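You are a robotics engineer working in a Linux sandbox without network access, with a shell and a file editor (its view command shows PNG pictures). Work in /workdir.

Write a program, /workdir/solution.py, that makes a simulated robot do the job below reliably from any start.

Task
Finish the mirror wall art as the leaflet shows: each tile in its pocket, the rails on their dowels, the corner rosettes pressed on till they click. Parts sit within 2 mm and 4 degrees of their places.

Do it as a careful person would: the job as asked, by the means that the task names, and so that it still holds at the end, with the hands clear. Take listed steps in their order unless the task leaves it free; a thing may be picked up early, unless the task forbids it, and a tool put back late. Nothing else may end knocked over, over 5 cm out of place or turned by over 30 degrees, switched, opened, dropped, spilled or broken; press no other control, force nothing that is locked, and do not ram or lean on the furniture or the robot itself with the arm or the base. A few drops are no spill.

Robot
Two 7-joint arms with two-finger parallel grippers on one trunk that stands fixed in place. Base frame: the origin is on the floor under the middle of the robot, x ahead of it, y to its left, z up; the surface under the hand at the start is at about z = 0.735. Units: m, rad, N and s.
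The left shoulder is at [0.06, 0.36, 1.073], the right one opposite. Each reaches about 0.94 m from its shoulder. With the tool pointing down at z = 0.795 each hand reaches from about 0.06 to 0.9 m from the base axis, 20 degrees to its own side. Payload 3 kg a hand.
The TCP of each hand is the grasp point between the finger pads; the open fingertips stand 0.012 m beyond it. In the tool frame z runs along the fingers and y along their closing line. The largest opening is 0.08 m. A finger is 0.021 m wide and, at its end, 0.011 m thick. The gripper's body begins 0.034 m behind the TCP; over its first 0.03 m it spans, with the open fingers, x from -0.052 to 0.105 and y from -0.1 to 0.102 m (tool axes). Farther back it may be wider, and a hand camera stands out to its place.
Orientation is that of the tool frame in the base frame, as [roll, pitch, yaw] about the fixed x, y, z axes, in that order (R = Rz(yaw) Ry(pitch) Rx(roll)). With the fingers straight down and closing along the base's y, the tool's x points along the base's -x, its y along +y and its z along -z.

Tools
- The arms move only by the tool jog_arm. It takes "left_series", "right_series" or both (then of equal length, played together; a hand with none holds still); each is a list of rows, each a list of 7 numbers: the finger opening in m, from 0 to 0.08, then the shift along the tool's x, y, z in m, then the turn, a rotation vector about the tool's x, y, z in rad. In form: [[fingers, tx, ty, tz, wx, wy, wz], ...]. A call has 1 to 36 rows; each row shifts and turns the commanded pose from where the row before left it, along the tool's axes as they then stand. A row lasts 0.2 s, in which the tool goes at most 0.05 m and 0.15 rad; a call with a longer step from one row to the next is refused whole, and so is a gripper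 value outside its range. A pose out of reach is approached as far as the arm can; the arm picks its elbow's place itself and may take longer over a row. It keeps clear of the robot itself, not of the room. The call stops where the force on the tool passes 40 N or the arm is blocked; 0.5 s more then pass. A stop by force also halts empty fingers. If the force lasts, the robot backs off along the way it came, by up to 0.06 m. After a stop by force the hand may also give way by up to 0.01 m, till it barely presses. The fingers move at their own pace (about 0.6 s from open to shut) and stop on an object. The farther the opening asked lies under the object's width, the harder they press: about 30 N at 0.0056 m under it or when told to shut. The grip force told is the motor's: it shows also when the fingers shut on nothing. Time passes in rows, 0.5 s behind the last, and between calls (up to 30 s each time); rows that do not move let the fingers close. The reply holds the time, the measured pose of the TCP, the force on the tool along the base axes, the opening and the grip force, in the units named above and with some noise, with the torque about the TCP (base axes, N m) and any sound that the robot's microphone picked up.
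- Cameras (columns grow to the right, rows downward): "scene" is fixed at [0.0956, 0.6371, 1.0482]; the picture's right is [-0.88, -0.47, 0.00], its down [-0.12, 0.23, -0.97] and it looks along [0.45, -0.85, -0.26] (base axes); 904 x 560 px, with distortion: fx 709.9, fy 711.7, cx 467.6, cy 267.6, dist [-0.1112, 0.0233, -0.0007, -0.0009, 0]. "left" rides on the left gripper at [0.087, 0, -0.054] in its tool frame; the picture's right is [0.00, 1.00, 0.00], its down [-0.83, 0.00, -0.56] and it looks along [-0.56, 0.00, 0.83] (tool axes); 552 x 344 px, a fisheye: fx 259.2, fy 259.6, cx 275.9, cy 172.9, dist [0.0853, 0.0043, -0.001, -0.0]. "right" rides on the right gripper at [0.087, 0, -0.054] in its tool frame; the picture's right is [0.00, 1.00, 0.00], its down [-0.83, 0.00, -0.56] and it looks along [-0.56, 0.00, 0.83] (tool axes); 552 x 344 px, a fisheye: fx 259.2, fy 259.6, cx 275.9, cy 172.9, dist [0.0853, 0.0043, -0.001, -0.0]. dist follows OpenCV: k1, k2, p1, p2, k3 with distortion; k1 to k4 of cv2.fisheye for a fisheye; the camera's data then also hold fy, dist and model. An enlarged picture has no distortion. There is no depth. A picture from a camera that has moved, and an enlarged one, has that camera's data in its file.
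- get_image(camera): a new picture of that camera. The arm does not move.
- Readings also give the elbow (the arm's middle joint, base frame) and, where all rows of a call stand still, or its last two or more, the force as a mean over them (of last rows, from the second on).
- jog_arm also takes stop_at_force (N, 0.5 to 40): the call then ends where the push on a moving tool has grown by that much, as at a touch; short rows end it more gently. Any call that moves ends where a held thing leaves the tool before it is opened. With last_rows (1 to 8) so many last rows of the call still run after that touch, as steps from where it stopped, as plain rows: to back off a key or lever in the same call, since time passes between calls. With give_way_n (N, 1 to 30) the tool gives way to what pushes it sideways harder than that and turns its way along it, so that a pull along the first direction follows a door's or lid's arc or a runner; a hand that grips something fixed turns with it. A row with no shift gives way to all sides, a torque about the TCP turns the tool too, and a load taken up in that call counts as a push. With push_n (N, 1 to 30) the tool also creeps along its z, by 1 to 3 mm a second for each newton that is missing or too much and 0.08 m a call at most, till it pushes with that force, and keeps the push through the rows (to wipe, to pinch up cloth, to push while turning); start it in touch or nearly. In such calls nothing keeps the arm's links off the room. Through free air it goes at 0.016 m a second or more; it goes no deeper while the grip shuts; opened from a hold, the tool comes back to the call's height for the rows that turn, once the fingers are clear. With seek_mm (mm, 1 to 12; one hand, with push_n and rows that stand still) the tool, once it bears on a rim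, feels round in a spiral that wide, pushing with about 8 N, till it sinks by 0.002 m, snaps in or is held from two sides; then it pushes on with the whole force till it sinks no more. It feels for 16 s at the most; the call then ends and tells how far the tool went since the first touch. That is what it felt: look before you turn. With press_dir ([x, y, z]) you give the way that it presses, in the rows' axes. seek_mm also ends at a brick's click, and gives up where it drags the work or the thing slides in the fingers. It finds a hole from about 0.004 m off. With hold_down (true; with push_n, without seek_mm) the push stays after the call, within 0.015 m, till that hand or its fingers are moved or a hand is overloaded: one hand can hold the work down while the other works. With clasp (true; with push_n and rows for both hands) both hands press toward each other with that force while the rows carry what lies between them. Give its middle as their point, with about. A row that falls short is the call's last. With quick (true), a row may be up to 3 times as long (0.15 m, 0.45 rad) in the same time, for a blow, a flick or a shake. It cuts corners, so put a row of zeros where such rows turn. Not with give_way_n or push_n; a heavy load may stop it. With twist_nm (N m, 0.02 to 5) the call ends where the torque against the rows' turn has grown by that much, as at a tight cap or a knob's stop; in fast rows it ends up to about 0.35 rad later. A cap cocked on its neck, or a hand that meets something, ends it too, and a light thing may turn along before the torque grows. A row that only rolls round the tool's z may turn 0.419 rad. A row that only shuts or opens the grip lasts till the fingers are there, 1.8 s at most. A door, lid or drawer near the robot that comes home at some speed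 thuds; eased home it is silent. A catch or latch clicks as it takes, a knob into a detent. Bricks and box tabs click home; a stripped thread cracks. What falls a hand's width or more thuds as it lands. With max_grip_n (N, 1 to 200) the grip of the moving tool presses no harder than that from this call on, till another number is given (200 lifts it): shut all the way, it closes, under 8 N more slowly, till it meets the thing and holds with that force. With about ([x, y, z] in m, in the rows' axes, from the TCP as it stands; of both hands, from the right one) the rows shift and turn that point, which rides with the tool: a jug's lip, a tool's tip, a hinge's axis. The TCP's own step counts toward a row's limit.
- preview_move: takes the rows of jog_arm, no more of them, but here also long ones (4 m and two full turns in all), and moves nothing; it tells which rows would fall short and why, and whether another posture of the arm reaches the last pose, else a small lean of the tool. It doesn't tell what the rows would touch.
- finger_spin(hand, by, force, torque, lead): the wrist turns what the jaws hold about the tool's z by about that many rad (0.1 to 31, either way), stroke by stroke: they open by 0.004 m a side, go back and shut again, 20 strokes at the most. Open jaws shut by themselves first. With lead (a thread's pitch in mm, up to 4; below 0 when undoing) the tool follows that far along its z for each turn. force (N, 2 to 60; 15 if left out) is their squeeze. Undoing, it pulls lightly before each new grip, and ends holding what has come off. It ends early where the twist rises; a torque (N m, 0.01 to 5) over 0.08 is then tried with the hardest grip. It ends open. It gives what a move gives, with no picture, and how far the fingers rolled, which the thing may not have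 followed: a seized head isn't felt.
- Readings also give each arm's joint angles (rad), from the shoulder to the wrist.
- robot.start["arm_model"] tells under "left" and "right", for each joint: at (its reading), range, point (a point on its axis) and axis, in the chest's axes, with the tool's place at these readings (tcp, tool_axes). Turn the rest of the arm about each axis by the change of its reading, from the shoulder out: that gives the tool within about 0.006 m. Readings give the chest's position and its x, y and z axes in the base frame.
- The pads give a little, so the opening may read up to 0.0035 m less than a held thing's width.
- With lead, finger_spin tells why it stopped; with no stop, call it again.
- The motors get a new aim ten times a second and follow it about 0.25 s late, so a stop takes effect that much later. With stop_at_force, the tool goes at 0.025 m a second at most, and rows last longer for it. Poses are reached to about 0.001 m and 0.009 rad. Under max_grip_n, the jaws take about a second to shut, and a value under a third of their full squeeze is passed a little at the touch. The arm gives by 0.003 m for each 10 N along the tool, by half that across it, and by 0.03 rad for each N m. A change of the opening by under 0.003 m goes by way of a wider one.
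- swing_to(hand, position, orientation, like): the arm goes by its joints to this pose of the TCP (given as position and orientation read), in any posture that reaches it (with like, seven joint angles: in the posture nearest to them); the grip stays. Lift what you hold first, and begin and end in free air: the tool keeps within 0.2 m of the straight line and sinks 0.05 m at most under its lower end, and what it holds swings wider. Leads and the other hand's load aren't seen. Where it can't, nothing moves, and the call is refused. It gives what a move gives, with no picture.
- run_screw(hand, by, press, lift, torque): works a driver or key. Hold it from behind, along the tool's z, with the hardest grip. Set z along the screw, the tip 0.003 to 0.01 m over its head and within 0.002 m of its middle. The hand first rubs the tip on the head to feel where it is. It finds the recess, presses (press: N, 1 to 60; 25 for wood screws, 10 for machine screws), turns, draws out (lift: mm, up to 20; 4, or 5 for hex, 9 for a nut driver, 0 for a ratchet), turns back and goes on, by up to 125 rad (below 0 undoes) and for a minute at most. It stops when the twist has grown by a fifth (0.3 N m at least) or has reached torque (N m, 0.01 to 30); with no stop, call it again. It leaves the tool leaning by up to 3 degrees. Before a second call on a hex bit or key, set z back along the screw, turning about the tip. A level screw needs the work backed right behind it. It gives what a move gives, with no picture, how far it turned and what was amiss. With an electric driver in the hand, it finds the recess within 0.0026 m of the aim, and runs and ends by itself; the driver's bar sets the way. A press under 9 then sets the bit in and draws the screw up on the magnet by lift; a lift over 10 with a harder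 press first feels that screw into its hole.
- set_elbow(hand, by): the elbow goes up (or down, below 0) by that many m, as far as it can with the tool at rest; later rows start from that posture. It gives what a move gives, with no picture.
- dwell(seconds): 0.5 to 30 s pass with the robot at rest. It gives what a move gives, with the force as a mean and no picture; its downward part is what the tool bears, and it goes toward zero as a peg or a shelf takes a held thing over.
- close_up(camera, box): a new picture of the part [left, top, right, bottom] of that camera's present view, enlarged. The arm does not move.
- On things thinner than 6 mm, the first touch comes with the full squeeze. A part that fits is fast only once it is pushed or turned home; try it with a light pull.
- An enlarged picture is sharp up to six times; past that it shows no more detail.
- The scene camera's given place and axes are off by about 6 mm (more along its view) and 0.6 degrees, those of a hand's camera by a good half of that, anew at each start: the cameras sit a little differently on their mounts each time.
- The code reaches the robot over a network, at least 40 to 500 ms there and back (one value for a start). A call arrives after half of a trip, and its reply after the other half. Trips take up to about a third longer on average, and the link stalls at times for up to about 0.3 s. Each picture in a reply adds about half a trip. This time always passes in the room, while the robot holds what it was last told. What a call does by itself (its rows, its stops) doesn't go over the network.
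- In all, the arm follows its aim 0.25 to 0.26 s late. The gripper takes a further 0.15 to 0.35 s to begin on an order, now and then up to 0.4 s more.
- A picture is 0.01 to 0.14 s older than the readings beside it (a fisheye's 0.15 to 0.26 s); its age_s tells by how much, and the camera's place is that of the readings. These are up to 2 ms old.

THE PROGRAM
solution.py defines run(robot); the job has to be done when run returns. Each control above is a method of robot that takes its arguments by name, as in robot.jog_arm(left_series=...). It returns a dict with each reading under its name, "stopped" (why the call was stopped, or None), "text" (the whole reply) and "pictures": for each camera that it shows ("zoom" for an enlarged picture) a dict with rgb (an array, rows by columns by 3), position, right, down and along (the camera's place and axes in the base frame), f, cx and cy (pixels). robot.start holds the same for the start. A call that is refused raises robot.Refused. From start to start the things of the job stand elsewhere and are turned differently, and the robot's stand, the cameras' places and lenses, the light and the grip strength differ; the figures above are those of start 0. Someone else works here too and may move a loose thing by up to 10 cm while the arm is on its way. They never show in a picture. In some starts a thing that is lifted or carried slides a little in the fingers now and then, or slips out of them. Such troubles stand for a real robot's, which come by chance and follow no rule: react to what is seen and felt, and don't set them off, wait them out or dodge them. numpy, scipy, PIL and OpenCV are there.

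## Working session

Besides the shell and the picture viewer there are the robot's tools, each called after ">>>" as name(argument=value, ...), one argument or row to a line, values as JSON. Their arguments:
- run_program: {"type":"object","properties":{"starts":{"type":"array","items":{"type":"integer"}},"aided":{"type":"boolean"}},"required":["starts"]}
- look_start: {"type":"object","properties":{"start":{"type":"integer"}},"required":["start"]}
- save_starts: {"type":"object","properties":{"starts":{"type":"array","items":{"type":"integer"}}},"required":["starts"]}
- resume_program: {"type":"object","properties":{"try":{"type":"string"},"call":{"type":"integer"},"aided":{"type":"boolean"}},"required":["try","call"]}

Start 0 reads:
time: 0.0
left_position: [0.4061, 0.0591, 1.0481]
left_orientation: [-3.141, 0.0, 3.141]
left_ft_force: [0.3, -0.7, 0.6]
left_wrist_torque: [0.0, -0.01, 0.02]
left_grip_width: 0.0801
left_grip_force: 0.2
left_joint angles: [-0.166, -0.36, 0.84, 2.388, 0.312, 1.023, 0.473]
left_elbow: [0.0099, 0.2867, 1.3878]
right_position: [0.4022, -0.3893, 1.0088]
right_orientation: [-3.142, 0.0, 3.141]
right_ft_force: [0.6, 0.2, 0.8]
right_wrist_torque: [0.01, -0.01, 0.03]
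right_grip_width: 0.0799
right_grip_force: 0.0
right_joint angles: [-0.129, -0.565, 0.044, 2.791, 0.03, 0.916, -0.11]
right_elbow: [-0.0382, -0.3421, 1.3846]
chest position: [-0.0, -0.0001, 1.073]
chest axes: [[1.0, 0.0004, 0.0], [-0.0004, 1.0, 0.0], [0.0, 0.0, 1.0]]
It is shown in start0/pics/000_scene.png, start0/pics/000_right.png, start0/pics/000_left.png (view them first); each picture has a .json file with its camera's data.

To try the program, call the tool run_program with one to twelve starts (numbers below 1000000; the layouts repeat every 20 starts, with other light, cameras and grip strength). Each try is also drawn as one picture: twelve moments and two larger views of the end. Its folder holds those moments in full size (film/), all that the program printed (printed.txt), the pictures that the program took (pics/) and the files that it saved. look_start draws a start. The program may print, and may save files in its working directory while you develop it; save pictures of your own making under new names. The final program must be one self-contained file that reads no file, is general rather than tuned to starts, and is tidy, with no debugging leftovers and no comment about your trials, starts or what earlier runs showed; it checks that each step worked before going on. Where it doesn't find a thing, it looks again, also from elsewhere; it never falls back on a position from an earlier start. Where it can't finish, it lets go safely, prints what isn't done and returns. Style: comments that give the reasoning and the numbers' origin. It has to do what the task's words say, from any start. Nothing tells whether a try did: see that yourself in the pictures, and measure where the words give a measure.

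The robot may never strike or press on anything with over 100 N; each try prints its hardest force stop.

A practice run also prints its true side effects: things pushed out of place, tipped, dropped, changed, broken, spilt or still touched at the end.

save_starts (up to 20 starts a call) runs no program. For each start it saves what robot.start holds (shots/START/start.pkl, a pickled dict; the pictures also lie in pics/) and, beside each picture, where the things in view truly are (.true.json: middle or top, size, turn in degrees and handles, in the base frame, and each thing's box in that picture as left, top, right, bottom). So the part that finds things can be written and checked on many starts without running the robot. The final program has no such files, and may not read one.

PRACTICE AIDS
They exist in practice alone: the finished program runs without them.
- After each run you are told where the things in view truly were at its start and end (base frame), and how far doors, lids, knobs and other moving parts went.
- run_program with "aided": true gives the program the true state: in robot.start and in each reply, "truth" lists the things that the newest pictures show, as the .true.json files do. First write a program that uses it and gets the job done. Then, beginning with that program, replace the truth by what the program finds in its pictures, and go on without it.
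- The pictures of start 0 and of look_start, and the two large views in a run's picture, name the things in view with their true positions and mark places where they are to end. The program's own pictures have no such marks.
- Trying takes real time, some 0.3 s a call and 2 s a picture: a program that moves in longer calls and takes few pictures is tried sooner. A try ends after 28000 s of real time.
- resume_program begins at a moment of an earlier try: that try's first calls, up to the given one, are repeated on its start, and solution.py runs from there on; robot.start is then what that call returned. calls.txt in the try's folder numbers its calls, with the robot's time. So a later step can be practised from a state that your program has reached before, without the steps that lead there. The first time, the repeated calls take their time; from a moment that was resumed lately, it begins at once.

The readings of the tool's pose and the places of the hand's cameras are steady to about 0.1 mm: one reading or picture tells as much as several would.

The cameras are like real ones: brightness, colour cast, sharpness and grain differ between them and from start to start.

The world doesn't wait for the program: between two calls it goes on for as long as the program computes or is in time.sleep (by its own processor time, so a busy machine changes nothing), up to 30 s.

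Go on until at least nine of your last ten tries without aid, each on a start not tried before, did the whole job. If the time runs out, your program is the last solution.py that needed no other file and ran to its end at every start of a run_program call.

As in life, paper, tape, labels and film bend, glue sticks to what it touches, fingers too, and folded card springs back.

```bash
cd /workdir; ls -laR . | head -50; for f in start0/pics/*.json; do echo $f; cat $f; echo; done; nproc; free -g; python3 -c "import cv2, scipy, numpy; print(cv2.__version__, scipy.__version__, numpy.__version__)"
```

```text
.:
total 16
drwxr-xr-x  4 agent agent 4096 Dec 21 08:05 .
drwxr-xr-x 22 root  root  4096 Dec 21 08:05 ..
drwxr-xr-x  2 agent agent 4096 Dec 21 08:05 pics
drwxr-xr-x  3 agent agent 4096 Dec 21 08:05 start0

./pics:
total 8
drwxr-xr-x 2 agent agent 4096 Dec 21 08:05 .
drwxr-xr-x 4 agent agent 4096 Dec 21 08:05 ..

./start0:
total 12
drwxr-xr-x 3 agent agent 4096 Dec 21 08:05 .
drwxr-xr-x 4 agent agent 4096 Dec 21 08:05 ..
drwxr-xr-x 2 agent agent 4096 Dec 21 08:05 pics

./start0/pics:
total 1152
drwxr-xr-x 2 agent agent   4096 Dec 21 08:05 .
drwxr-xr-x 3 agent agent   4096 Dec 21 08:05 ..
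-rw-r--r-- 1 agent agent    268 Jan  1  1970 000_left.json
-rw-r--r-- 1 agent agent 277571 Jan  1  1970 000_left.png
-rw-r--r-- 1 agent agent    263 Jan  1  1970 000_right.json
-rw-r--r-- 1 agent agent 262684 Jan  1  1970 000_right.png
-rw-r--r-- 1 agent agent    278 Jan  1  1970 000_scene.json
-rw-r--r-- 1 agent agent 613928 Jan  1  1970 000_scene.png
start0/pics/000_left.json
{"position": [0.3199, 0.058, 1.1005], "right": [0.0004, 1.0, 0.0001], "down": [0.8268, -0.0004, 0.5626], "along": [0.5626, -0.0001, -0.8268], "f": 259.2, "cx": 275.9, "cy": 172.9, "fy": 259.6, "dist": [0.0853, 0.0043, -0.001, -0.0], "model": "fisheye", "age_s": 0.198}
start0/pics/000_right.json
{"position": [0.3154, -0.3893, 1.0626], "right": [0.0, 1.0, 0.0003], "down": [0.827, -0.0001, 0.5622], "along": [0.5623, 0.0002, -0.827], "f": 259.2, "cx": 275.9, "cy": 172.9, "fy": 259.6, "dist": [0.0853, 0.0043, -0.001, -0.0], "model": "fisheye", "age_s": 0.19}
start0/pics/000_scene.json
{"position": [0.0956, 0.6371, 1.0482], "right": [-0.8828, -0.4697, 0.0], "down": [-0.1213, 0.228, -0.9661], "along": [0.4538, -0.8528, -0.2583], "f": 709.9, "cx": 467.6, "cy": 267.6, "fy": 711.7, "dist": [-0.1112, 0.0233, -0.0007, -0.0009, 0], "model": "radial", "age_s": 0.094}
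2
               total        used        free      shared  buff/cache   available
Mem:               3           0           3           0           0           3
Swap:              0           0           0
4.12.0 1.16.1 2.3.5
```

View /workdir/start0/pics/000_scene.png

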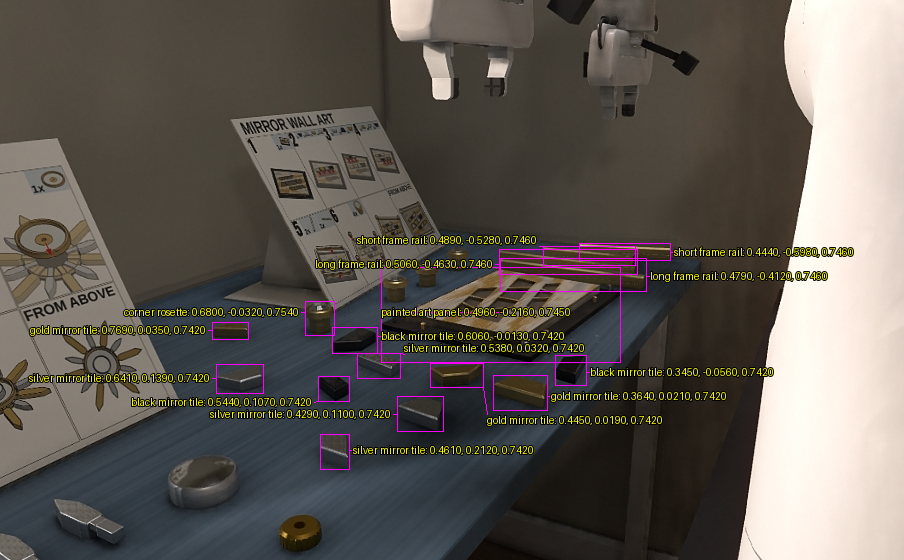

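View /workdir/start0/pics/000_right.png

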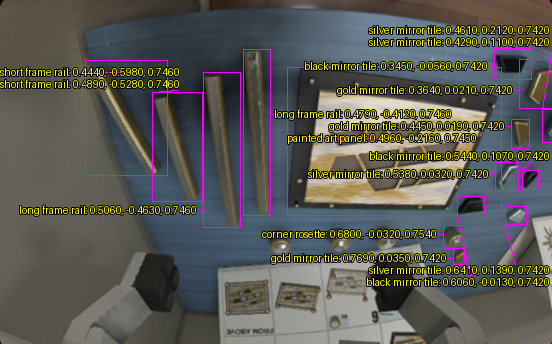

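View /workdir/start0/pics/000_left.png

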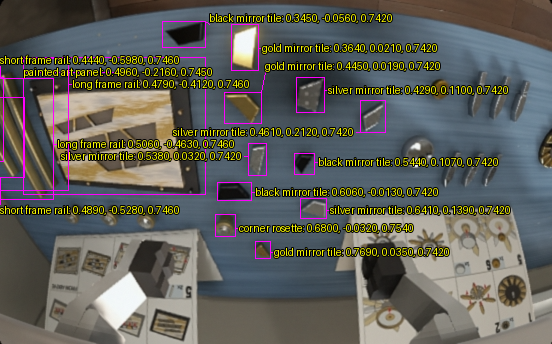

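>>> save_starts(
  starts=[0,1,2,3,4,5,6,7,8,9,10,11,12,13,14,15,16,17,18,19],
)

```text
shots/0: start.pkl, pics/000_scene.true.json, pics/000_right.true.json, pics/000_left.true.json
shots/1: start.pkl, pics/000_scene.true.json, pics/000_right.true.json, pics/000_left.true.json
shots/2: start.pkl, pics/000_scene.true.json, pics/000_right.true.json, pics/000_left.true.json
shots/3: start.pkl, pics/000_scene.true.json, pics/000_right.true.json, pics/000_left.true.json
shots/4: start.pkl, pics/000_scene.true.json, pics/000_right.true.json, pics/000_left.true.json
shots/5: start.pkl, pics/000_scene.true.json, pics/000_right.true.json, pics/000_left.true.json
shots/6: start.pkl, pics/000_scene.true.json, pics/000_right.true.json, pics/000_left.true.json
shots/7: start.pkl, pics/000_scene.true.json, pics/000_right.true.json, pics/000_left.true.json
shots/8: start.pkl, pics/000_scene.true.json, pics/000_right.true.json, pics/000_left.true.json
shots/9: start.pkl, pics/000_scene.true.json, pics/000_right.true.json, pics/000_left.true.json
shots/10: start.pkl, pics/000_scene.true.json, pics/000_right.true.json, pics/000_left.true.json
shots/11: start.pkl, pics/000_scene.true.json, pics/000_right.true.json, pics/000_left.true.json
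shots/12: start.pkl, pics/000_scene.true.json, pics/000_right.true.json, pics/000_left.true.json
shots/13: start.pkl, pics/000_scene.true.json, pics/000_right.true.json, pics/000_left.true.json
shots/14: start.pkl, pics/000_scene.true.json, pics/000_right.true.json, pics/000_left.true.json
shots/15: start.pkl, pics/000_scene.true.json, pics/000_right.true.json, pics/000_left.true.json
shots/16: start.pkl, pics/000_scene.true.json, pics/000_right.true.json, pics/000_left.true.json
shots/17: start.pkl, pics/000_scene.true.json, pics/000_right.true.json, pics/000_left.true.json
shots/18: start.pkl, pics/000_scene.true.json, pics/000_right.true.json, pics/000_left.true.json
shots/19: start.pkl, pics/000_scene.true.json, pics/000_right.true.json, pics/000_left.true.json
```

>>> look_start(
  start=1,
)

```text
time: 0.0
left_position: [0.6258, -0.0064, 1.0104]
left_orientation: [-3.141, 0.0, -3.14]
left_ft_force: [0.2, -0.6, -0.2]
left_wrist_torque: [0.02, -0.04, -0.01]
left_grip_width: 0.0799
left_grip_force: 0.1
left_joint angles: [0.485, 0.438, 0.106, 1.621, -0.051, 1.084, 0.606]
left_elbow: [0.24, 0.2575, 1.3245]
right_position: [0.5184, -0.4436, 1.0619]
right_orientation: [3.142, 0.0, 3.141]
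right_ft_force: [0.5, 0.7, 1.0]
right_wrist_torque: [0.04, 0.02, -0.02]
right_grip_width: 0.0803
right_grip_force: 0.0
right_joint angles: [-0.171, -0.232, -0.009, 2.353, -0.002, 1.021, -0.178]
right_elbow: [0.0701, -0.3617, 1.3993]
chest position: [-0.0, 0.0001, 1.073]
chest axes: [[1.0, 0.0004, 0.0], [-0.0004, 1.0, 0.0], [0.0, 0.0, 1.0]]
pictures: runs/002_start1/pics/000_scene.png, runs/002_start1/pics/000_right.png, runs/002_start1/pics/000_left.png
```

```bash
cd /workdir; ls -R shots/0 runs; cat shots/0/pics/000_scene.true.json | head -c 7000; echo; python3 -c "
import pickle
d=pickle.load(open('shots/0/start.pkl','rb'))
for k,v in d.items():
    if k=='pictures':
        for c,p in v.items(): print(c,{a:(b if a!='rgb' else b.shape) for a,b in p.items()})
    else: print(k,':',v)
"
```

```text
runs:
002_start1

runs/002_start1:
pics

runs/002_start1/pics:
000_left.json
000_left.png
000_right.json
000_right.png
000_scene.json
000_scene.png

shots/0:
pics
start.pkl

shots/0/pics:
000_left.json
000_left.png
000_left.true.json
000_right.json
000_right.png
000_right.true.json
000_scene.json
000_scene.png
000_scene.true.json
{"time_s": 0.0, "things": [{"name": "painted art panel", "centre": [0.496, -0.216, 0.745], "size": [0.298, 0.218, 0.021], "yaw": 87.0, "tilt": 0, "foot_top_z": [0.735, 0.756], "box": [381, 267, 620, 362]}, {"name": "gold mirror tile", "centre": [0.769, 0.035, 0.742], "size": [0.047, 0.02, 0.014], "yaw": 25.0, "tilt": 0, "foot_top_z": [0.735, 0.749], "box": [212, 322, 248, 339]}, {"name": "black mirror tile", "centre": [0.544, 0.107, 0.742], "size": [0.04, 0.02, 0.014], "yaw": 154.0, "tilt": 0, "foot_top_z": [0.735, 0.749], "box": [318, 376, 349, 401]}, {"name": "silver mirror tile", "centre": [0.538, 0.032, 0.742], "size": [0.057, 0.02, 0.014], "yaw":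 -12.0, "tilt": 0, "foot_top_z": [0.735, 0.749], "box": [357, 353, 400, 378]}, {"name": "silver mirror tile", "centre": [0.641, 0.139, 0.742], "size": [0.053, 0.03, 0.014], "yaw": 71.0, "tilt": 0, "foot_top_z": [0.735, 0.749], "box": [216, 364, 263, 393]}, {"name": "gold mirror tile", "centre": [0.364, 0.021, 0.742], "size": [0.06, 0.03, 0.014], "yaw": -7.0, "tilt": 0, "foot_top_z": [0.735, 0.749], "box": [493, 375, 547, 410]}, {"name": "silver mirror tile", "centre": [0.429, 0.11, 0.742], "size": [0.05, 0.03, 0.014], "yaw": 172.0, "tilt": 0, "foot_top_z": [0.735, 0.749], "box": [397, 396, 443, 431]}, {"name": "black mirror tile", "centre": [0.606, -0.013, 0.742], "size": [0.061, 0.03, 0.014], "yaw": -86.0, "tilt": 0, "foot_top_z": [0.735, 0.749], "box": [332, 327, 377, 353]}, {"name": "black mirror tile", "centre": [0.345, -0.056, 0.742], "size": [0.055, 0.024, 0.014], "yaw": 98.0, "tilt": 0, "foot_top_z": [0.735, 0.749], "box": [555, 355, 586, 385]}, {"name": "silver mirror tile", "centre": [0.461, 0.212, 0.742], "size": [0.045, 0.024, 0.014], "yaw": 128.0, "tilt": 0, "foot_top_z": [0.735, 0.749], "box": [320, 434, 349, 469]}, {"name": "gold mirror tile", "centre": [0.445, 0.019, 0.742], "size": [0.058, 0.024, 0.014], "yaw": 39.0, "tilt": 0, "foot_top_z": [0.735, 0.749], "box": [430, 363, 483, 387]}, {"name": "long frame rail", "centre": [0.479, -0.412, 0.746], "size": [0.243, 0.018, 0.022], "yaw": -178.0, "tilt": 0, "foot_top_z": [0.735, 0.757], "box": [500, 258, 646, 291]}, {"name": "long frame rail", "centre": [0.506, -0.463, 0.746], "size": [0.243, 0.018, 0.022], "yaw": 0.0, "tilt": 0, "foot_top_z": [0.735, 0.757], "box": [499, 249, 637, 274]}, {"name": "short frame rail", "centre": [0.489, -0.528, 0.746], "size": [0.163, 0.018, 0.022], "yaw": 5.0, "tilt": 0, "foot_top_z":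 [0.735, 0.757], "box": [543, 246, 635, 265]}, {"name": "short frame rail", "centre": [0.444, -0.598, 0.746], "size": [0.163, 0.018, 0.022], "yaw": -163.0, "tilt": 0, "foot_top_z": [0.735, 0.757], "box": [579, 243, 670, 260]}, {"name": "corner rosette", "centre": [0.68, -0.032, 0.754], "size": [0.036, 0.036, 0.038], "yaw": -91.0, "tilt": 0, "foot_top_z": [0.735, 0.773], "box": [305, 301, 334, 335]}]}
stopped : None
text : time: 0.0
left_position: [0.4061, 0.0591, 1.0481]
left_orientation: [-3.141, 0.0, 3.141]
left_ft_force: [0.3, -0.7, 0.6]
left_wrist_torque: [0.0, -0.01, 0.02]
left_grip_width: 0.0801
left_grip_force: 0.2
left_joint angles: [-0.166, -0.36, 0.84, 2.388, 0.312, 1.023, 0.473]
left_elbow: [0.0099, 0.2867, 1.3878]
right_position: [0.4022, -0.3893, 1.0088]
right_orientation: [-3.142, 0.0, 3.141]
right_ft_force: [0.6, 0.2, 0.8]
right_wrist_torque: [0.01, -0.01, 0.03]
right_grip_width: 0.0799
right_grip_force: 0.0
right_joint angles: [-0.129, -0.565, 0.044, 2.791, 0.03, 0.916, -0.11]
right_elbow: [-0.0382, -0.3421, 1.3846]
chest position: [-0.0, -0.0001, 1.073]
chest axes: [[1.0, 0.0004, 0.0], [-0.0004, 1.0, 0.0], [0.0, 0.0, 1.0]]
time : 0.0
left_position : [0.4061, 0.0591, 1.0481]
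left_orientation : [-3.141, 0.0, 3.141]
left_ft_force : [0.3, -0.7, 0.6]
left_wrist_torque : [0.0, -0.01, 0.02]
left_grip_width : 0.0801
left_grip_force : 0.2
left_joint angles : [-0.166, -0.36, 0.84, 2.388, 0.312, 1.023, 0.473]
left_elbow : [0.0099, 0.2867, 1.3878]
right_position : [0.4022, -0.3893, 1.0088]
right_orientation : [-3.142, 0.0, 3.141]
right_ft_force : [0.6, 0.2, 0.8]
right_wrist_torque : [0.01, -0.01, 0.03]
right_grip_width : 0.0799
right_grip_force : 0.0
right_joint angles : [-0.129, -0.565, 0.044, 2.791, 0.03, 0.916, -0.11]
right_elbow : [-0.0382, -0.3421, 1.3846]
chest position : [-0.0, -0.0001, 1.073]
chest axes : [[1.0, 0.0004, 0.0], [-0.0004, 1.0, 0.0], [0.0, 0.0, 1.0]]
scene {'position': array([0.0956, 0.6371, 1.0482]), 'right': array([-0.8828, -0.4697,  0.    ]), 'down': array([-0.1213,  0.228 , -0.9661]), 'along': array([ 0.4538, -0.8528, -0.2583]), 'f': 709.9, 'cx': 467.6, 'cy': 267.6, 'fy': 711.7, 'dist': array([-0.1112,  0.0233, -0.0007, -0.0009,  0.    ]), 'model': 'radial', 'age_s': 0.094, 'rgb': (560, 904, 3)}
right {'position': array([ 0.3154, -0.3893,  1.0626]), 'right': array([0.e+00, 1.e+00, 3.e-04]), 'down': array([ 8.270e-01, -1.000e-04,  5.622e-01]), 'along': array([ 5.623e-01,  2.000e-04, -8.270e-01]), 'f': 259.2, 'cx': 275.9, 'cy': 172.9, 'fy': 259.6, 'dist': array([ 0.0853,  0.0043, -0.001 , -0.    ]), 'model': 'fisheye', 'age_s': 0.19, 'rgb': (344, 552, 3)}
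left {'position': array([0.3199, 0.058 , 1.1005]), 'right': array([4.e-04, 1.e+00, 1.e-04]), 'down': array([ 8.268e-01, -4.000e-04,  5.626e-01]), 'along': array([ 5.626e-01, -1.000e-04, -8.268e-01]), 'f': 259.2, 'cx': 275.9, 'cy': 172.9, 'fy': 259.6, 'dist': array([ 0.0853,  0.0043, -0.001 , -0.    ]), 'model': 'fisheye', 'age_s': 0.198, 'rgb': (344, 552, 3)}
arm_model : {'left': {'at': [-0.16668, -0.35971, 0.83933, 2.38744, 0.31189, 1.02259, 0.47368], 'range': [[-2.86234, 2.86234], [-1.72788, 1.72788], [-2.86234, 2.86234], [0.10472, 3.03687], [-2.86234, 2.86234], [-0.57596, 3.12414], [-3.64774, 2.07694]], 'point': [[0.06, 0.36, 0.0], [0.06, 0.36, 0.0], [-0.0497, 0.3415, 0.2958], [0.0113, 0.2896, 0.3152], [0.3279, 0.099, 0.1821], [0.3279, 0.099, 0.1821], [0.4063, 0.0589, 0.0751]], 'axis': [[0.0, 0.0, -1.0], [-0.1659, 0.9861, 0.0], [0.3472, 0.0584, -0.936], [0.5761, 0.7742, 0.262], [-0.7597, 0.389, 0.5211], [0.4558, 0.8901, 0.0001], [-0.0001, 0.0, 1.0]], 'slides': [False, False, False, False, False, False, False], 'tcp': [0.4063, 0.0589, -0.0249], 'tool_axes': [[-1.0, -0.0004, -0.0001], [-0.0004, 1.0, 0.0], [0.0001, 0.0, -1.0]]}, 'right': {'at': [-0.12863, -0.56514, 0.04433, 2.79026, 0.02985, 0.9163, -0.10978], 'range': [[-2.86234, 2.86234], [-1.72788, 1.72788], [-2.86234, 2.86234], [0.10472, 3.03687], [-2.86234, 2.86234], [-0.57596, 3.12414], [-3.64774, 2.07694]], 'point': [[0.06, -0.36, 0.0], [0.06, -0.36, 0.0], [-0.1078, -0.3383, 0.2669], [-0.0383, -0.3436, 0.311], [0.3147, -0.3799, 0.1426], [0.3147, -0.3799, 0.1426], [0.4021, -0.3895, 0.0356]], 'axis': [[0.0, 0.0, 1.0], [0.1282, 0.9917, 0.0], [-0.5311, 0.0687, 0.8445], [0.091, 0.9956, -0.0237], [0.7885, -0.0866, -0.6089], [0.1091, 0.994, 0.0], [-0.0001, 0.0, -1.0]], 'slides': [False, False, False, False, False, False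, False], 'tcp': [0.4021, -0.3895, -0.0644], 'tool_axes': [[-1.0, -0.0004, 0.0001], [-0.0004, 1.0, 0.0], [-0.0001, 0.0, -1.0]]}}
```

View /workdir/runs/002_start1/pics/000_scene.png

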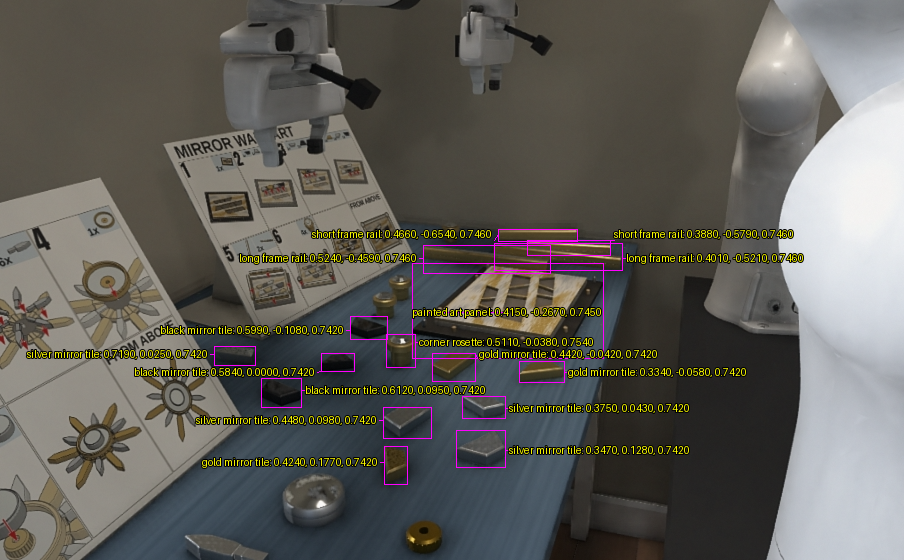

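```bash
cd /workdir; mkdir -p dev; cat > dev/mont.py <<'E'
import cv2, numpy as np, sys
def mont(ims, cols, scale=1):
    h=max(i.shape[0] for i in ims); w=max(i.shape[1] for i in ims)
    rows=(len(ims)+cols-1)//cols
    M=np.zeros((rows*h,cols*w,3),np.uint8)
    for k,i in enumerate(ims):
        if i.ndim==2: i=cv2.cvtColor(i,cv2.COLOR_GRAY2BGR)
        M[(k//cols)*h:(k//cols)*h+i.shape[0],(k%cols)*w:(k%cols)*w+i.shape[1]]=i
    if scale!=1: M=cv2.resize(M,None,fx=scale,fy=scale,interpolation=cv2.INTER_AREA if scale<1 else cv2.INTER_CUBIC)
    return M
E
python3 -c "
import sys; sys.path.insert(0,'dev')
from mont import *
for a in (0,6,12):
    ims=[]
    for s in range(a,a+6):
        for c in ('right','left'):
            im=cv2.imread(f'shots/{s}/pics/000_{c}.png'); cv2.putText(im,str(s),(5,25),0,0.8,(0,255,255),2); ims.append(im)
    cv2.imwrite(f'dev/m{a}.png',mont(ims,4))
"
python3 - <<'E'
import json
for s in range(20):
    T={}
    for c in ('scene','left','right'):
        for t in json.load(open(f'/workdir/shots/{s}/pics/000_{c}.true.json'))['things']:
            T[(t['name'],tuple(t.get('centre',t.get('top',[0]))))]=t
    print(s,len(T))
    if s<3:
        for k,t in T.items(): print('   ',{a:b for a,b in t.items() if a!='box'})
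    else:
        for k,t in T.items():
            if 'panel' in k[0]: print('   ',{a:b for a,b in t.items() if a!='box'})
E
```

```text
0 16
    {'name': 'painted art panel', 'centre': [0.496, -0.216, 0.745], 'size': [0.298, 0.218, 0.021], 'yaw': 87.0, 'tilt': 0, 'foot_top_z': [0.735, 0.756]}
    {'name': 'gold mirror tile', 'centre': [0.769, 0.035, 0.742], 'size': [0.047, 0.02, 0.014], 'yaw': 25.0, 'tilt': 0, 'foot_top_z': [0.735, 0.749]}
    {'name': 'black mirror tile', 'centre': [0.544, 0.107, 0.742], 'size': [0.04, 0.02, 0.014], 'yaw': 154.0, 'tilt': 0, 'foot_top_z': [0.735, 0.749]}
    {'name': 'silver mirror tile', 'centre': [0.538, 0.032, 0.742], 'size': [0.057, 0.02, 0.014], 'yaw': -12.0, 'tilt': 0, 'foot_top_z': [0.735, 0.749]}
    {'name': 'silver mirror tile', 'centre': [0.641, 0.139, 0.742], 'size': [0.053, 0.03, 0.014], 'yaw': 71.0, 'tilt': 0, 'foot_top_z': [0.735, 0.749]}
    {'name': 'gold mirror tile', 'centre': [0.364, 0.021, 0.742], 'size': [0.06, 0.03, 0.014], 'yaw': -7.0, 'tilt': 0, 'foot_top_z': [0.735, 0.749]}
    {'name': 'silver mirror tile', 'centre': [0.429, 0.11, 0.742], 'size': [0.05, 0.03, 0.014], 'yaw': 172.0, 'tilt': 0, 'foot_top_z': [0.735, 0.749]}
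    {'name': 'black mirror tile', 'centre': [0.606, -0.013, 0.742], 'size': [0.061, 0.03, 0.014], 'yaw': -86.0, 'tilt': 0, 'foot_top_z': [0.735, 0.749]}
    {'name': 'black mirror tile', 'centre': [0.345, -0.056, 0.742], 'size': [0.055, 0.024, 0.014], 'yaw': 98.0, 'tilt': 0, 'foot_top_z': [0.735, 0.749]}
    {'name': 'silver mirror tile', 'centre': [0.461, 0.212, 0.742], 'size': [0.045, 0.024, 0.014], 'yaw': 128.0, 'tilt': 0, 'foot_top_z': [0.735, 0.749]}
    {'name': 'gold mirror tile', 'centre': [0.445, 0.019, 0.742], 'size': [0.058, 0.024, 0.014], 'yaw': 39.0, 'tilt': 0, 'foot_top_z': [0.735, 0.749]}
    {'name': 'long frame rail', 'centre': [0.479, -0.412, 0.746], 'size': [0.243, 0.018, 0.022], 'yaw': -178.0, 'tilt': 0, 'foot_top_z': [0.735, 0.757]}
    {'name': 'long frame rail', 'centre': [0.506, -0.463, 0.746], 'size': [0.243, 0.018, 0.022], 'yaw': 0.0, 'tilt': 0, 'foot_top_z': [0.735, 0.757]}
    {'name': 'short frame rail', 'centre': [0.489, -0.528, 0.746], 'size': [0.163, 0.018, 0.022], 'yaw': 5.0, 'tilt': 0, 'foot_top_z': [0.735, 0.757]}
    {'name': 'short frame rail', 'centre': [0.444, -0.598, 0.746], 'size': [0.163, 0.018, 0.022], 'yaw': -163.0, 'tilt': 0, 'foot_top_z': [0.735, 0.757]}
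    {'name': 'corner rosette', 'centre': [0.68, -0.032, 0.754], 'size': [0.036, 0.036, 0.038], 'yaw': -91.0, 'tilt': 0, 'foot_top_z': [0.735, 0.773]}
1 16
    {'name': 'painted art panel', 'centre': [0.415, -0.267, 0.745], 'size': [0.298, 0.218, 0.021], 'yaw': -93.0, 'tilt': 0, 'foot_top_z': [0.735, 0.756]}
    {'name': 'gold mirror tile', 'centre': [0.424, 0.177, 0.742], 'size': [0.047, 0.02, 0.014], 'yaw': -62.0, 'tilt': 0, 'foot_top_z': [0.735, 0.749]}
    {'name': 'black mirror tile', 'centre': [0.584, 0.0, 0.742], 'size': [0.04, 0.02, 0.014], 'yaw': -149.0, 'tilt': 0, 'foot_top_z': [0.735, 0.749]}
    {'name': 'silver mirror tile', 'centre': [0.719, 0.025, 0.742], 'size': [0.057, 0.02, 0.014], 'yaw': 3.0, 'tilt': 0, 'foot_top_z': [0.735, 0.749]}
    {'name': 'silver mirror tile', 'centre': [0.347, 0.128, 0.742], 'size': [0.053, 0.03, 0.014], 'yaw': 58.0, 'tilt': 0, 'foot_top_z': [0.735, 0.749]}
    {'name': 'gold mirror tile', 'centre': [0.442, -0.042, 0.742], 'size': [0.06, 0.03, 0.014], 'yaw': 76.0, 'tilt': 0, 'foot_top_z': [0.735, 0.749]}
    {'name': 'silver mirror tile', 'centre': [0.448, 0.098, 0.742], 'size': [0.05, 0.03, 0.014], 'yaw': -109.0, 'tilt': 0, 'foot_top_z': [0.735, 0.749]}
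    {'name': 'black mirror tile', 'centre': [0.599, -0.108, 0.742], 'size': [0.061, 0.03, 0.014], 'yaw': 162.0, 'tilt': 0, 'foot_top_z': [0.735, 0.749]}
    {'name': 'black mirror tile', 'centre': [0.612, 0.095, 0.742], 'size': [0.055, 0.024, 0.014], 'yaw': 164.0, 'tilt': 0, 'foot_top_z': [0.735, 0.749]}
    {'name': 'silver mirror tile', 'centre': [0.375, 0.043, 0.742], 'size': [0.045, 0.024, 0.014], 'yaw': -31.0, 'tilt': 0, 'foot_top_z': [0.735, 0.749]}
    {'name': 'gold mirror tile', 'centre': [0.334, -0.058, 0.742], 'size': [0.058, 0.024, 0.014], 'yaw': -149.0, 'tilt': 0, 'foot_top_z': [0.735, 0.749]}
    {'name': 'long frame rail', 'centre': [0.524, -0.459, 0.746], 'size': [0.243, 0.018, 0.022], 'yaw': 177.0, 'tilt': 0, 'foot_top_z': [0.735, 0.757]}
    {'name': 'long frame rail', 'centre': [0.401, -0.521, 0.746], 'size': [0.243, 0.018, 0.022], 'yaw': 178.0, 'tilt': 0, 'foot_top_z': [0.735, 0.757]}
    {'name': 'short frame rail', 'centre': [0.388, -0.579, 0.746], 'size': [0.163, 0.018, 0.022], 'yaw': 8.0, 'tilt': 0, 'foot_top_z': [0.735, 0.757]}
    {'name': 'short frame rail', 'centre': [0.466, -0.654, 0.746], 'size': [0.163, 0.018, 0.022], 'yaw': -161.0, 'tilt': 0, 'foot_top_z': [0.735, 0.757]}
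    {'name': 'corner rosette', 'centre': [0.511, -0.038, 0.754], 'size': [0.036, 0.036, 0.038], 'yaw': 111.0, 'tilt': 0, 'foot_top_z': [0.735, 0.773]}
2 16
    {'name': 'painted art panel', 'centre': [0.52, -0.246, 0.745], 'size': [0.298, 0.218, 0.021], 'yaw': -91.0, 'tilt': 0, 'foot_top_z': [0.735, 0.756]}
    {'name': 'gold mirror tile', 'centre': [0.56, 0.038, 0.742], 'size': [0.047, 0.02, 0.014], 'yaw': 77.0, 'tilt': 0, 'foot_top_z': [0.735, 0.749]}
    {'name': 'black mirror tile', 'centre': [0.526, 0.158, 0.742], 'size': [0.04, 0.02, 0.014], 'yaw': -17.0, 'tilt': 0, 'foot_top_z': [0.735, 0.749]}
    {'name': 'silver mirror tile', 'centre': [0.743, 0.126, 0.742], 'size': [0.057, 0.02, 0.014], 'yaw': 119.0, 'tilt': 0, 'foot_top_z': [0.735, 0.749]}
    {'name': 'silver mirror tile', 'centre': [0.409, 0.055, 0.742], 'size': [0.053, 0.03, 0.014], 'yaw': 97.0, 'tilt': 0, 'foot_top_z': [0.735, 0.749]}
    {'name': 'gold mirror tile', 'centre': [0.415, 0.238, 0.742], 'size': [0.06, 0.03, 0.014], 'yaw': -152.0, 'tilt': 0, 'foot_top_z': [0.735, 0.749]}
    {'name': 'silver mirror tile', 'centre': [0.473, 0.059, 0.742], 'size': [0.05, 0.03, 0.014], 'yaw': -129.0, 'tilt': 0, 'foot_top_z': [0.735, 0.749]}
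    {'name': 'black mirror tile', 'centre': [0.709, -0.053, 0.742], 'size': [0.061, 0.03, 0.014], 'yaw': 150.0, 'tilt': 0, 'foot_top_z': [0.735, 0.749]}
    {'name': 'black mirror tile', 'centre': [0.39, 0.152, 0.742], 'size': [0.055, 0.024, 0.014], 'yaw': 126.0, 'tilt': 0, 'foot_top_z': [0.735, 0.749]}
    {'name': 'silver mirror tile', 'centre': [0.732, 0.06, 0.742], 'size': [0.045, 0.024, 0.014], 'yaw': -153.0, 'tilt': 0, 'foot_top_z': [0.735, 0.749]}
    {'name': 'gold mirror tile', 'centre': [0.45, -0.041, 0.742], 'size': [0.058, 0.024, 0.014], 'yaw': -28.0, 'tilt': 0, 'foot_top_z': [0.735, 0.749]}
    {'name': 'long frame rail', 'centre': [0.532, -0.424, 0.746], 'size': [0.243, 0.018, 0.022], 'yaw': 0.0, 'tilt': 0, 'foot_top_z': [0.735, 0.757]}
    {'name': 'long frame rail', 'centre': [0.567, -0.473, 0.746], 'size': [0.243, 0.018, 0.022], 'yaw': -5.0, 'tilt': 0, 'foot_top_z': [0.735, 0.757]}
    {'name': 'short frame rail', 'centre': [0.546, -0.556, 0.746], 'size': [0.163, 0.018, 0.022], 'yaw': 0.0, 'tilt': 0, 'foot_top_z': [0.735, 0.757]}
    {'name': 'short frame rail', 'centre': [0.539, -0.612, 0.746], 'size': [0.163, 0.018, 0.022], 'yaw': 8.0, 'tilt': 0, 'foot_top_z': [0.735, 0.757]}
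    {'name': 'corner rosette', 'centre': [0.639, 0.024, 0.754], 'size': [0.036, 0.036, 0.038], 'yaw': 89.0, 'tilt': 0, 'foot_top_z': [0.735, 0.773]}
3 16
    {'name': 'painted art panel', 'centre': [0.528, -0.231, 0.745], 'size': [0.298, 0.218, 0.021], 'yaw': 86.0, 'tilt': 0, 'foot_top_z': [0.735, 0.756]}
4 16
    {'name': 'painted art panel', 'centre': [0.355, -0.243, 0.745], 'size': [0.298, 0.218, 0.021], 'yaw': -87.0, 'tilt': 0, 'foot_top_z': [0.735, 0.756]}
5 16
    {'name': 'painted art panel', 'centre': [0.525, -0.23, 0.745], 'size': [0.298, 0.218, 0.021], 'yaw': -90.0, 'tilt': 0, 'foot_top_z': [0.735, 0.756]}
6 16
    {'name': 'painted art panel', 'centre': [0.34, -0.18, 0.745], 'size': [0.298, 0.218, 0.021], 'yaw': -91.0, 'tilt': 0, 'foot_top_z': [0.735, 0.756]}
7 16
    {'name': 'painted art panel', 'centre': [0.425, -0.227, 0.745], 'size': [0.298, 0.218, 0.021], 'yaw': -84.0, 'tilt': 0, 'foot_top_z': [0.735, 0.756]}
8 16
    {'name': 'painted art panel', 'centre': [0.555, -0.289, 0.745], 'size': [0.298, 0.218, 0.021], 'yaw': -88.0, 'tilt': 0, 'foot_top_z': [0.735, 0.756]}
9 16
    {'name': 'painted art panel', 'centre': [0.436, -0.238, 0.745], 'size': [0.298, 0.218, 0.021], 'yaw': -90.0, 'tilt': 0, 'foot_top_z': [0.735, 0.756]}
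10 16
    {'name': 'painted art panel', 'centre': [0.563, -0.287, 0.745], 'size': [0.298, 0.218, 0.021], 'yaw': -89.0, 'tilt': 0, 'foot_top_z': [0.735, 0.756]}
11 16
    {'name': 'painted art panel', 'centre': [0.362, -0.19, 0.745], 'size': [0.298, 0.218, 0.021], 'yaw': -88.0, 'tilt': 0, 'foot_top_z': [0.735, 0.756]}
12 16
    {'name': 'painted art panel', 'centre': [0.345, -0.18, 0.745], 'size': [0.298, 0.218, 0.021], 'yaw': -88.0, 'tilt': 0, 'foot_top_z': [0.735, 0.756]}
13 16
    {'name': 'painted art panel', 'centre': [0.351, -0.175, 0.745], 'size': [0.298, 0.218, 0.021], 'yaw': -90.0, 'tilt': 0, 'foot_top_z': [0.735, 0.756]}
14 16
    {'name': 'painted art panel', 'centre': [0.375, -0.18, 0.745], 'size': [0.298, 0.218, 0.021], 'yaw': -90.0, 'tilt': 0, 'foot_top_z': [0.735, 0.756]}
15 16
    {'name': 'painted art panel', 'centre': [0.411, -0.207, 0.745], 'size': [0.298, 0.218, 0.021], 'yaw': -91.0, 'tilt': 0, 'foot_top_z': [0.735, 0.756]}
16 16
    {'name': 'painted art panel', 'centre': [0.466, -0.294, 0.745], 'size': [0.298, 0.218, 0.021], 'yaw': -92.0, 'tilt': 0, 'foot_top_z': [0.735, 0.756]}
17 16
    {'name': 'painted art panel', 'centre': [0.401, -0.202, 0.745], 'size': [0.298, 0.218, 0.021], 'yaw': -87.0, 'tilt': 0, 'foot_top_z': [0.735, 0.756]}
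18 16
    {'name': 'painted art panel', 'centre': [0.349, -0.23, 0.745], 'size': [0.298, 0.218, 0.021], 'yaw': -91.0, 'tilt': 0, 'foot_top_z': [0.735, 0.756]}
19 16
    {'name': 'painted art panel', 'centre': [0.493, -0.231, 0.745], 'size': [0.298, 0.218, 0.021], 'yaw': -87.0, 'tilt': 0, 'foot_top_z': [0.735, 0.756]}
```

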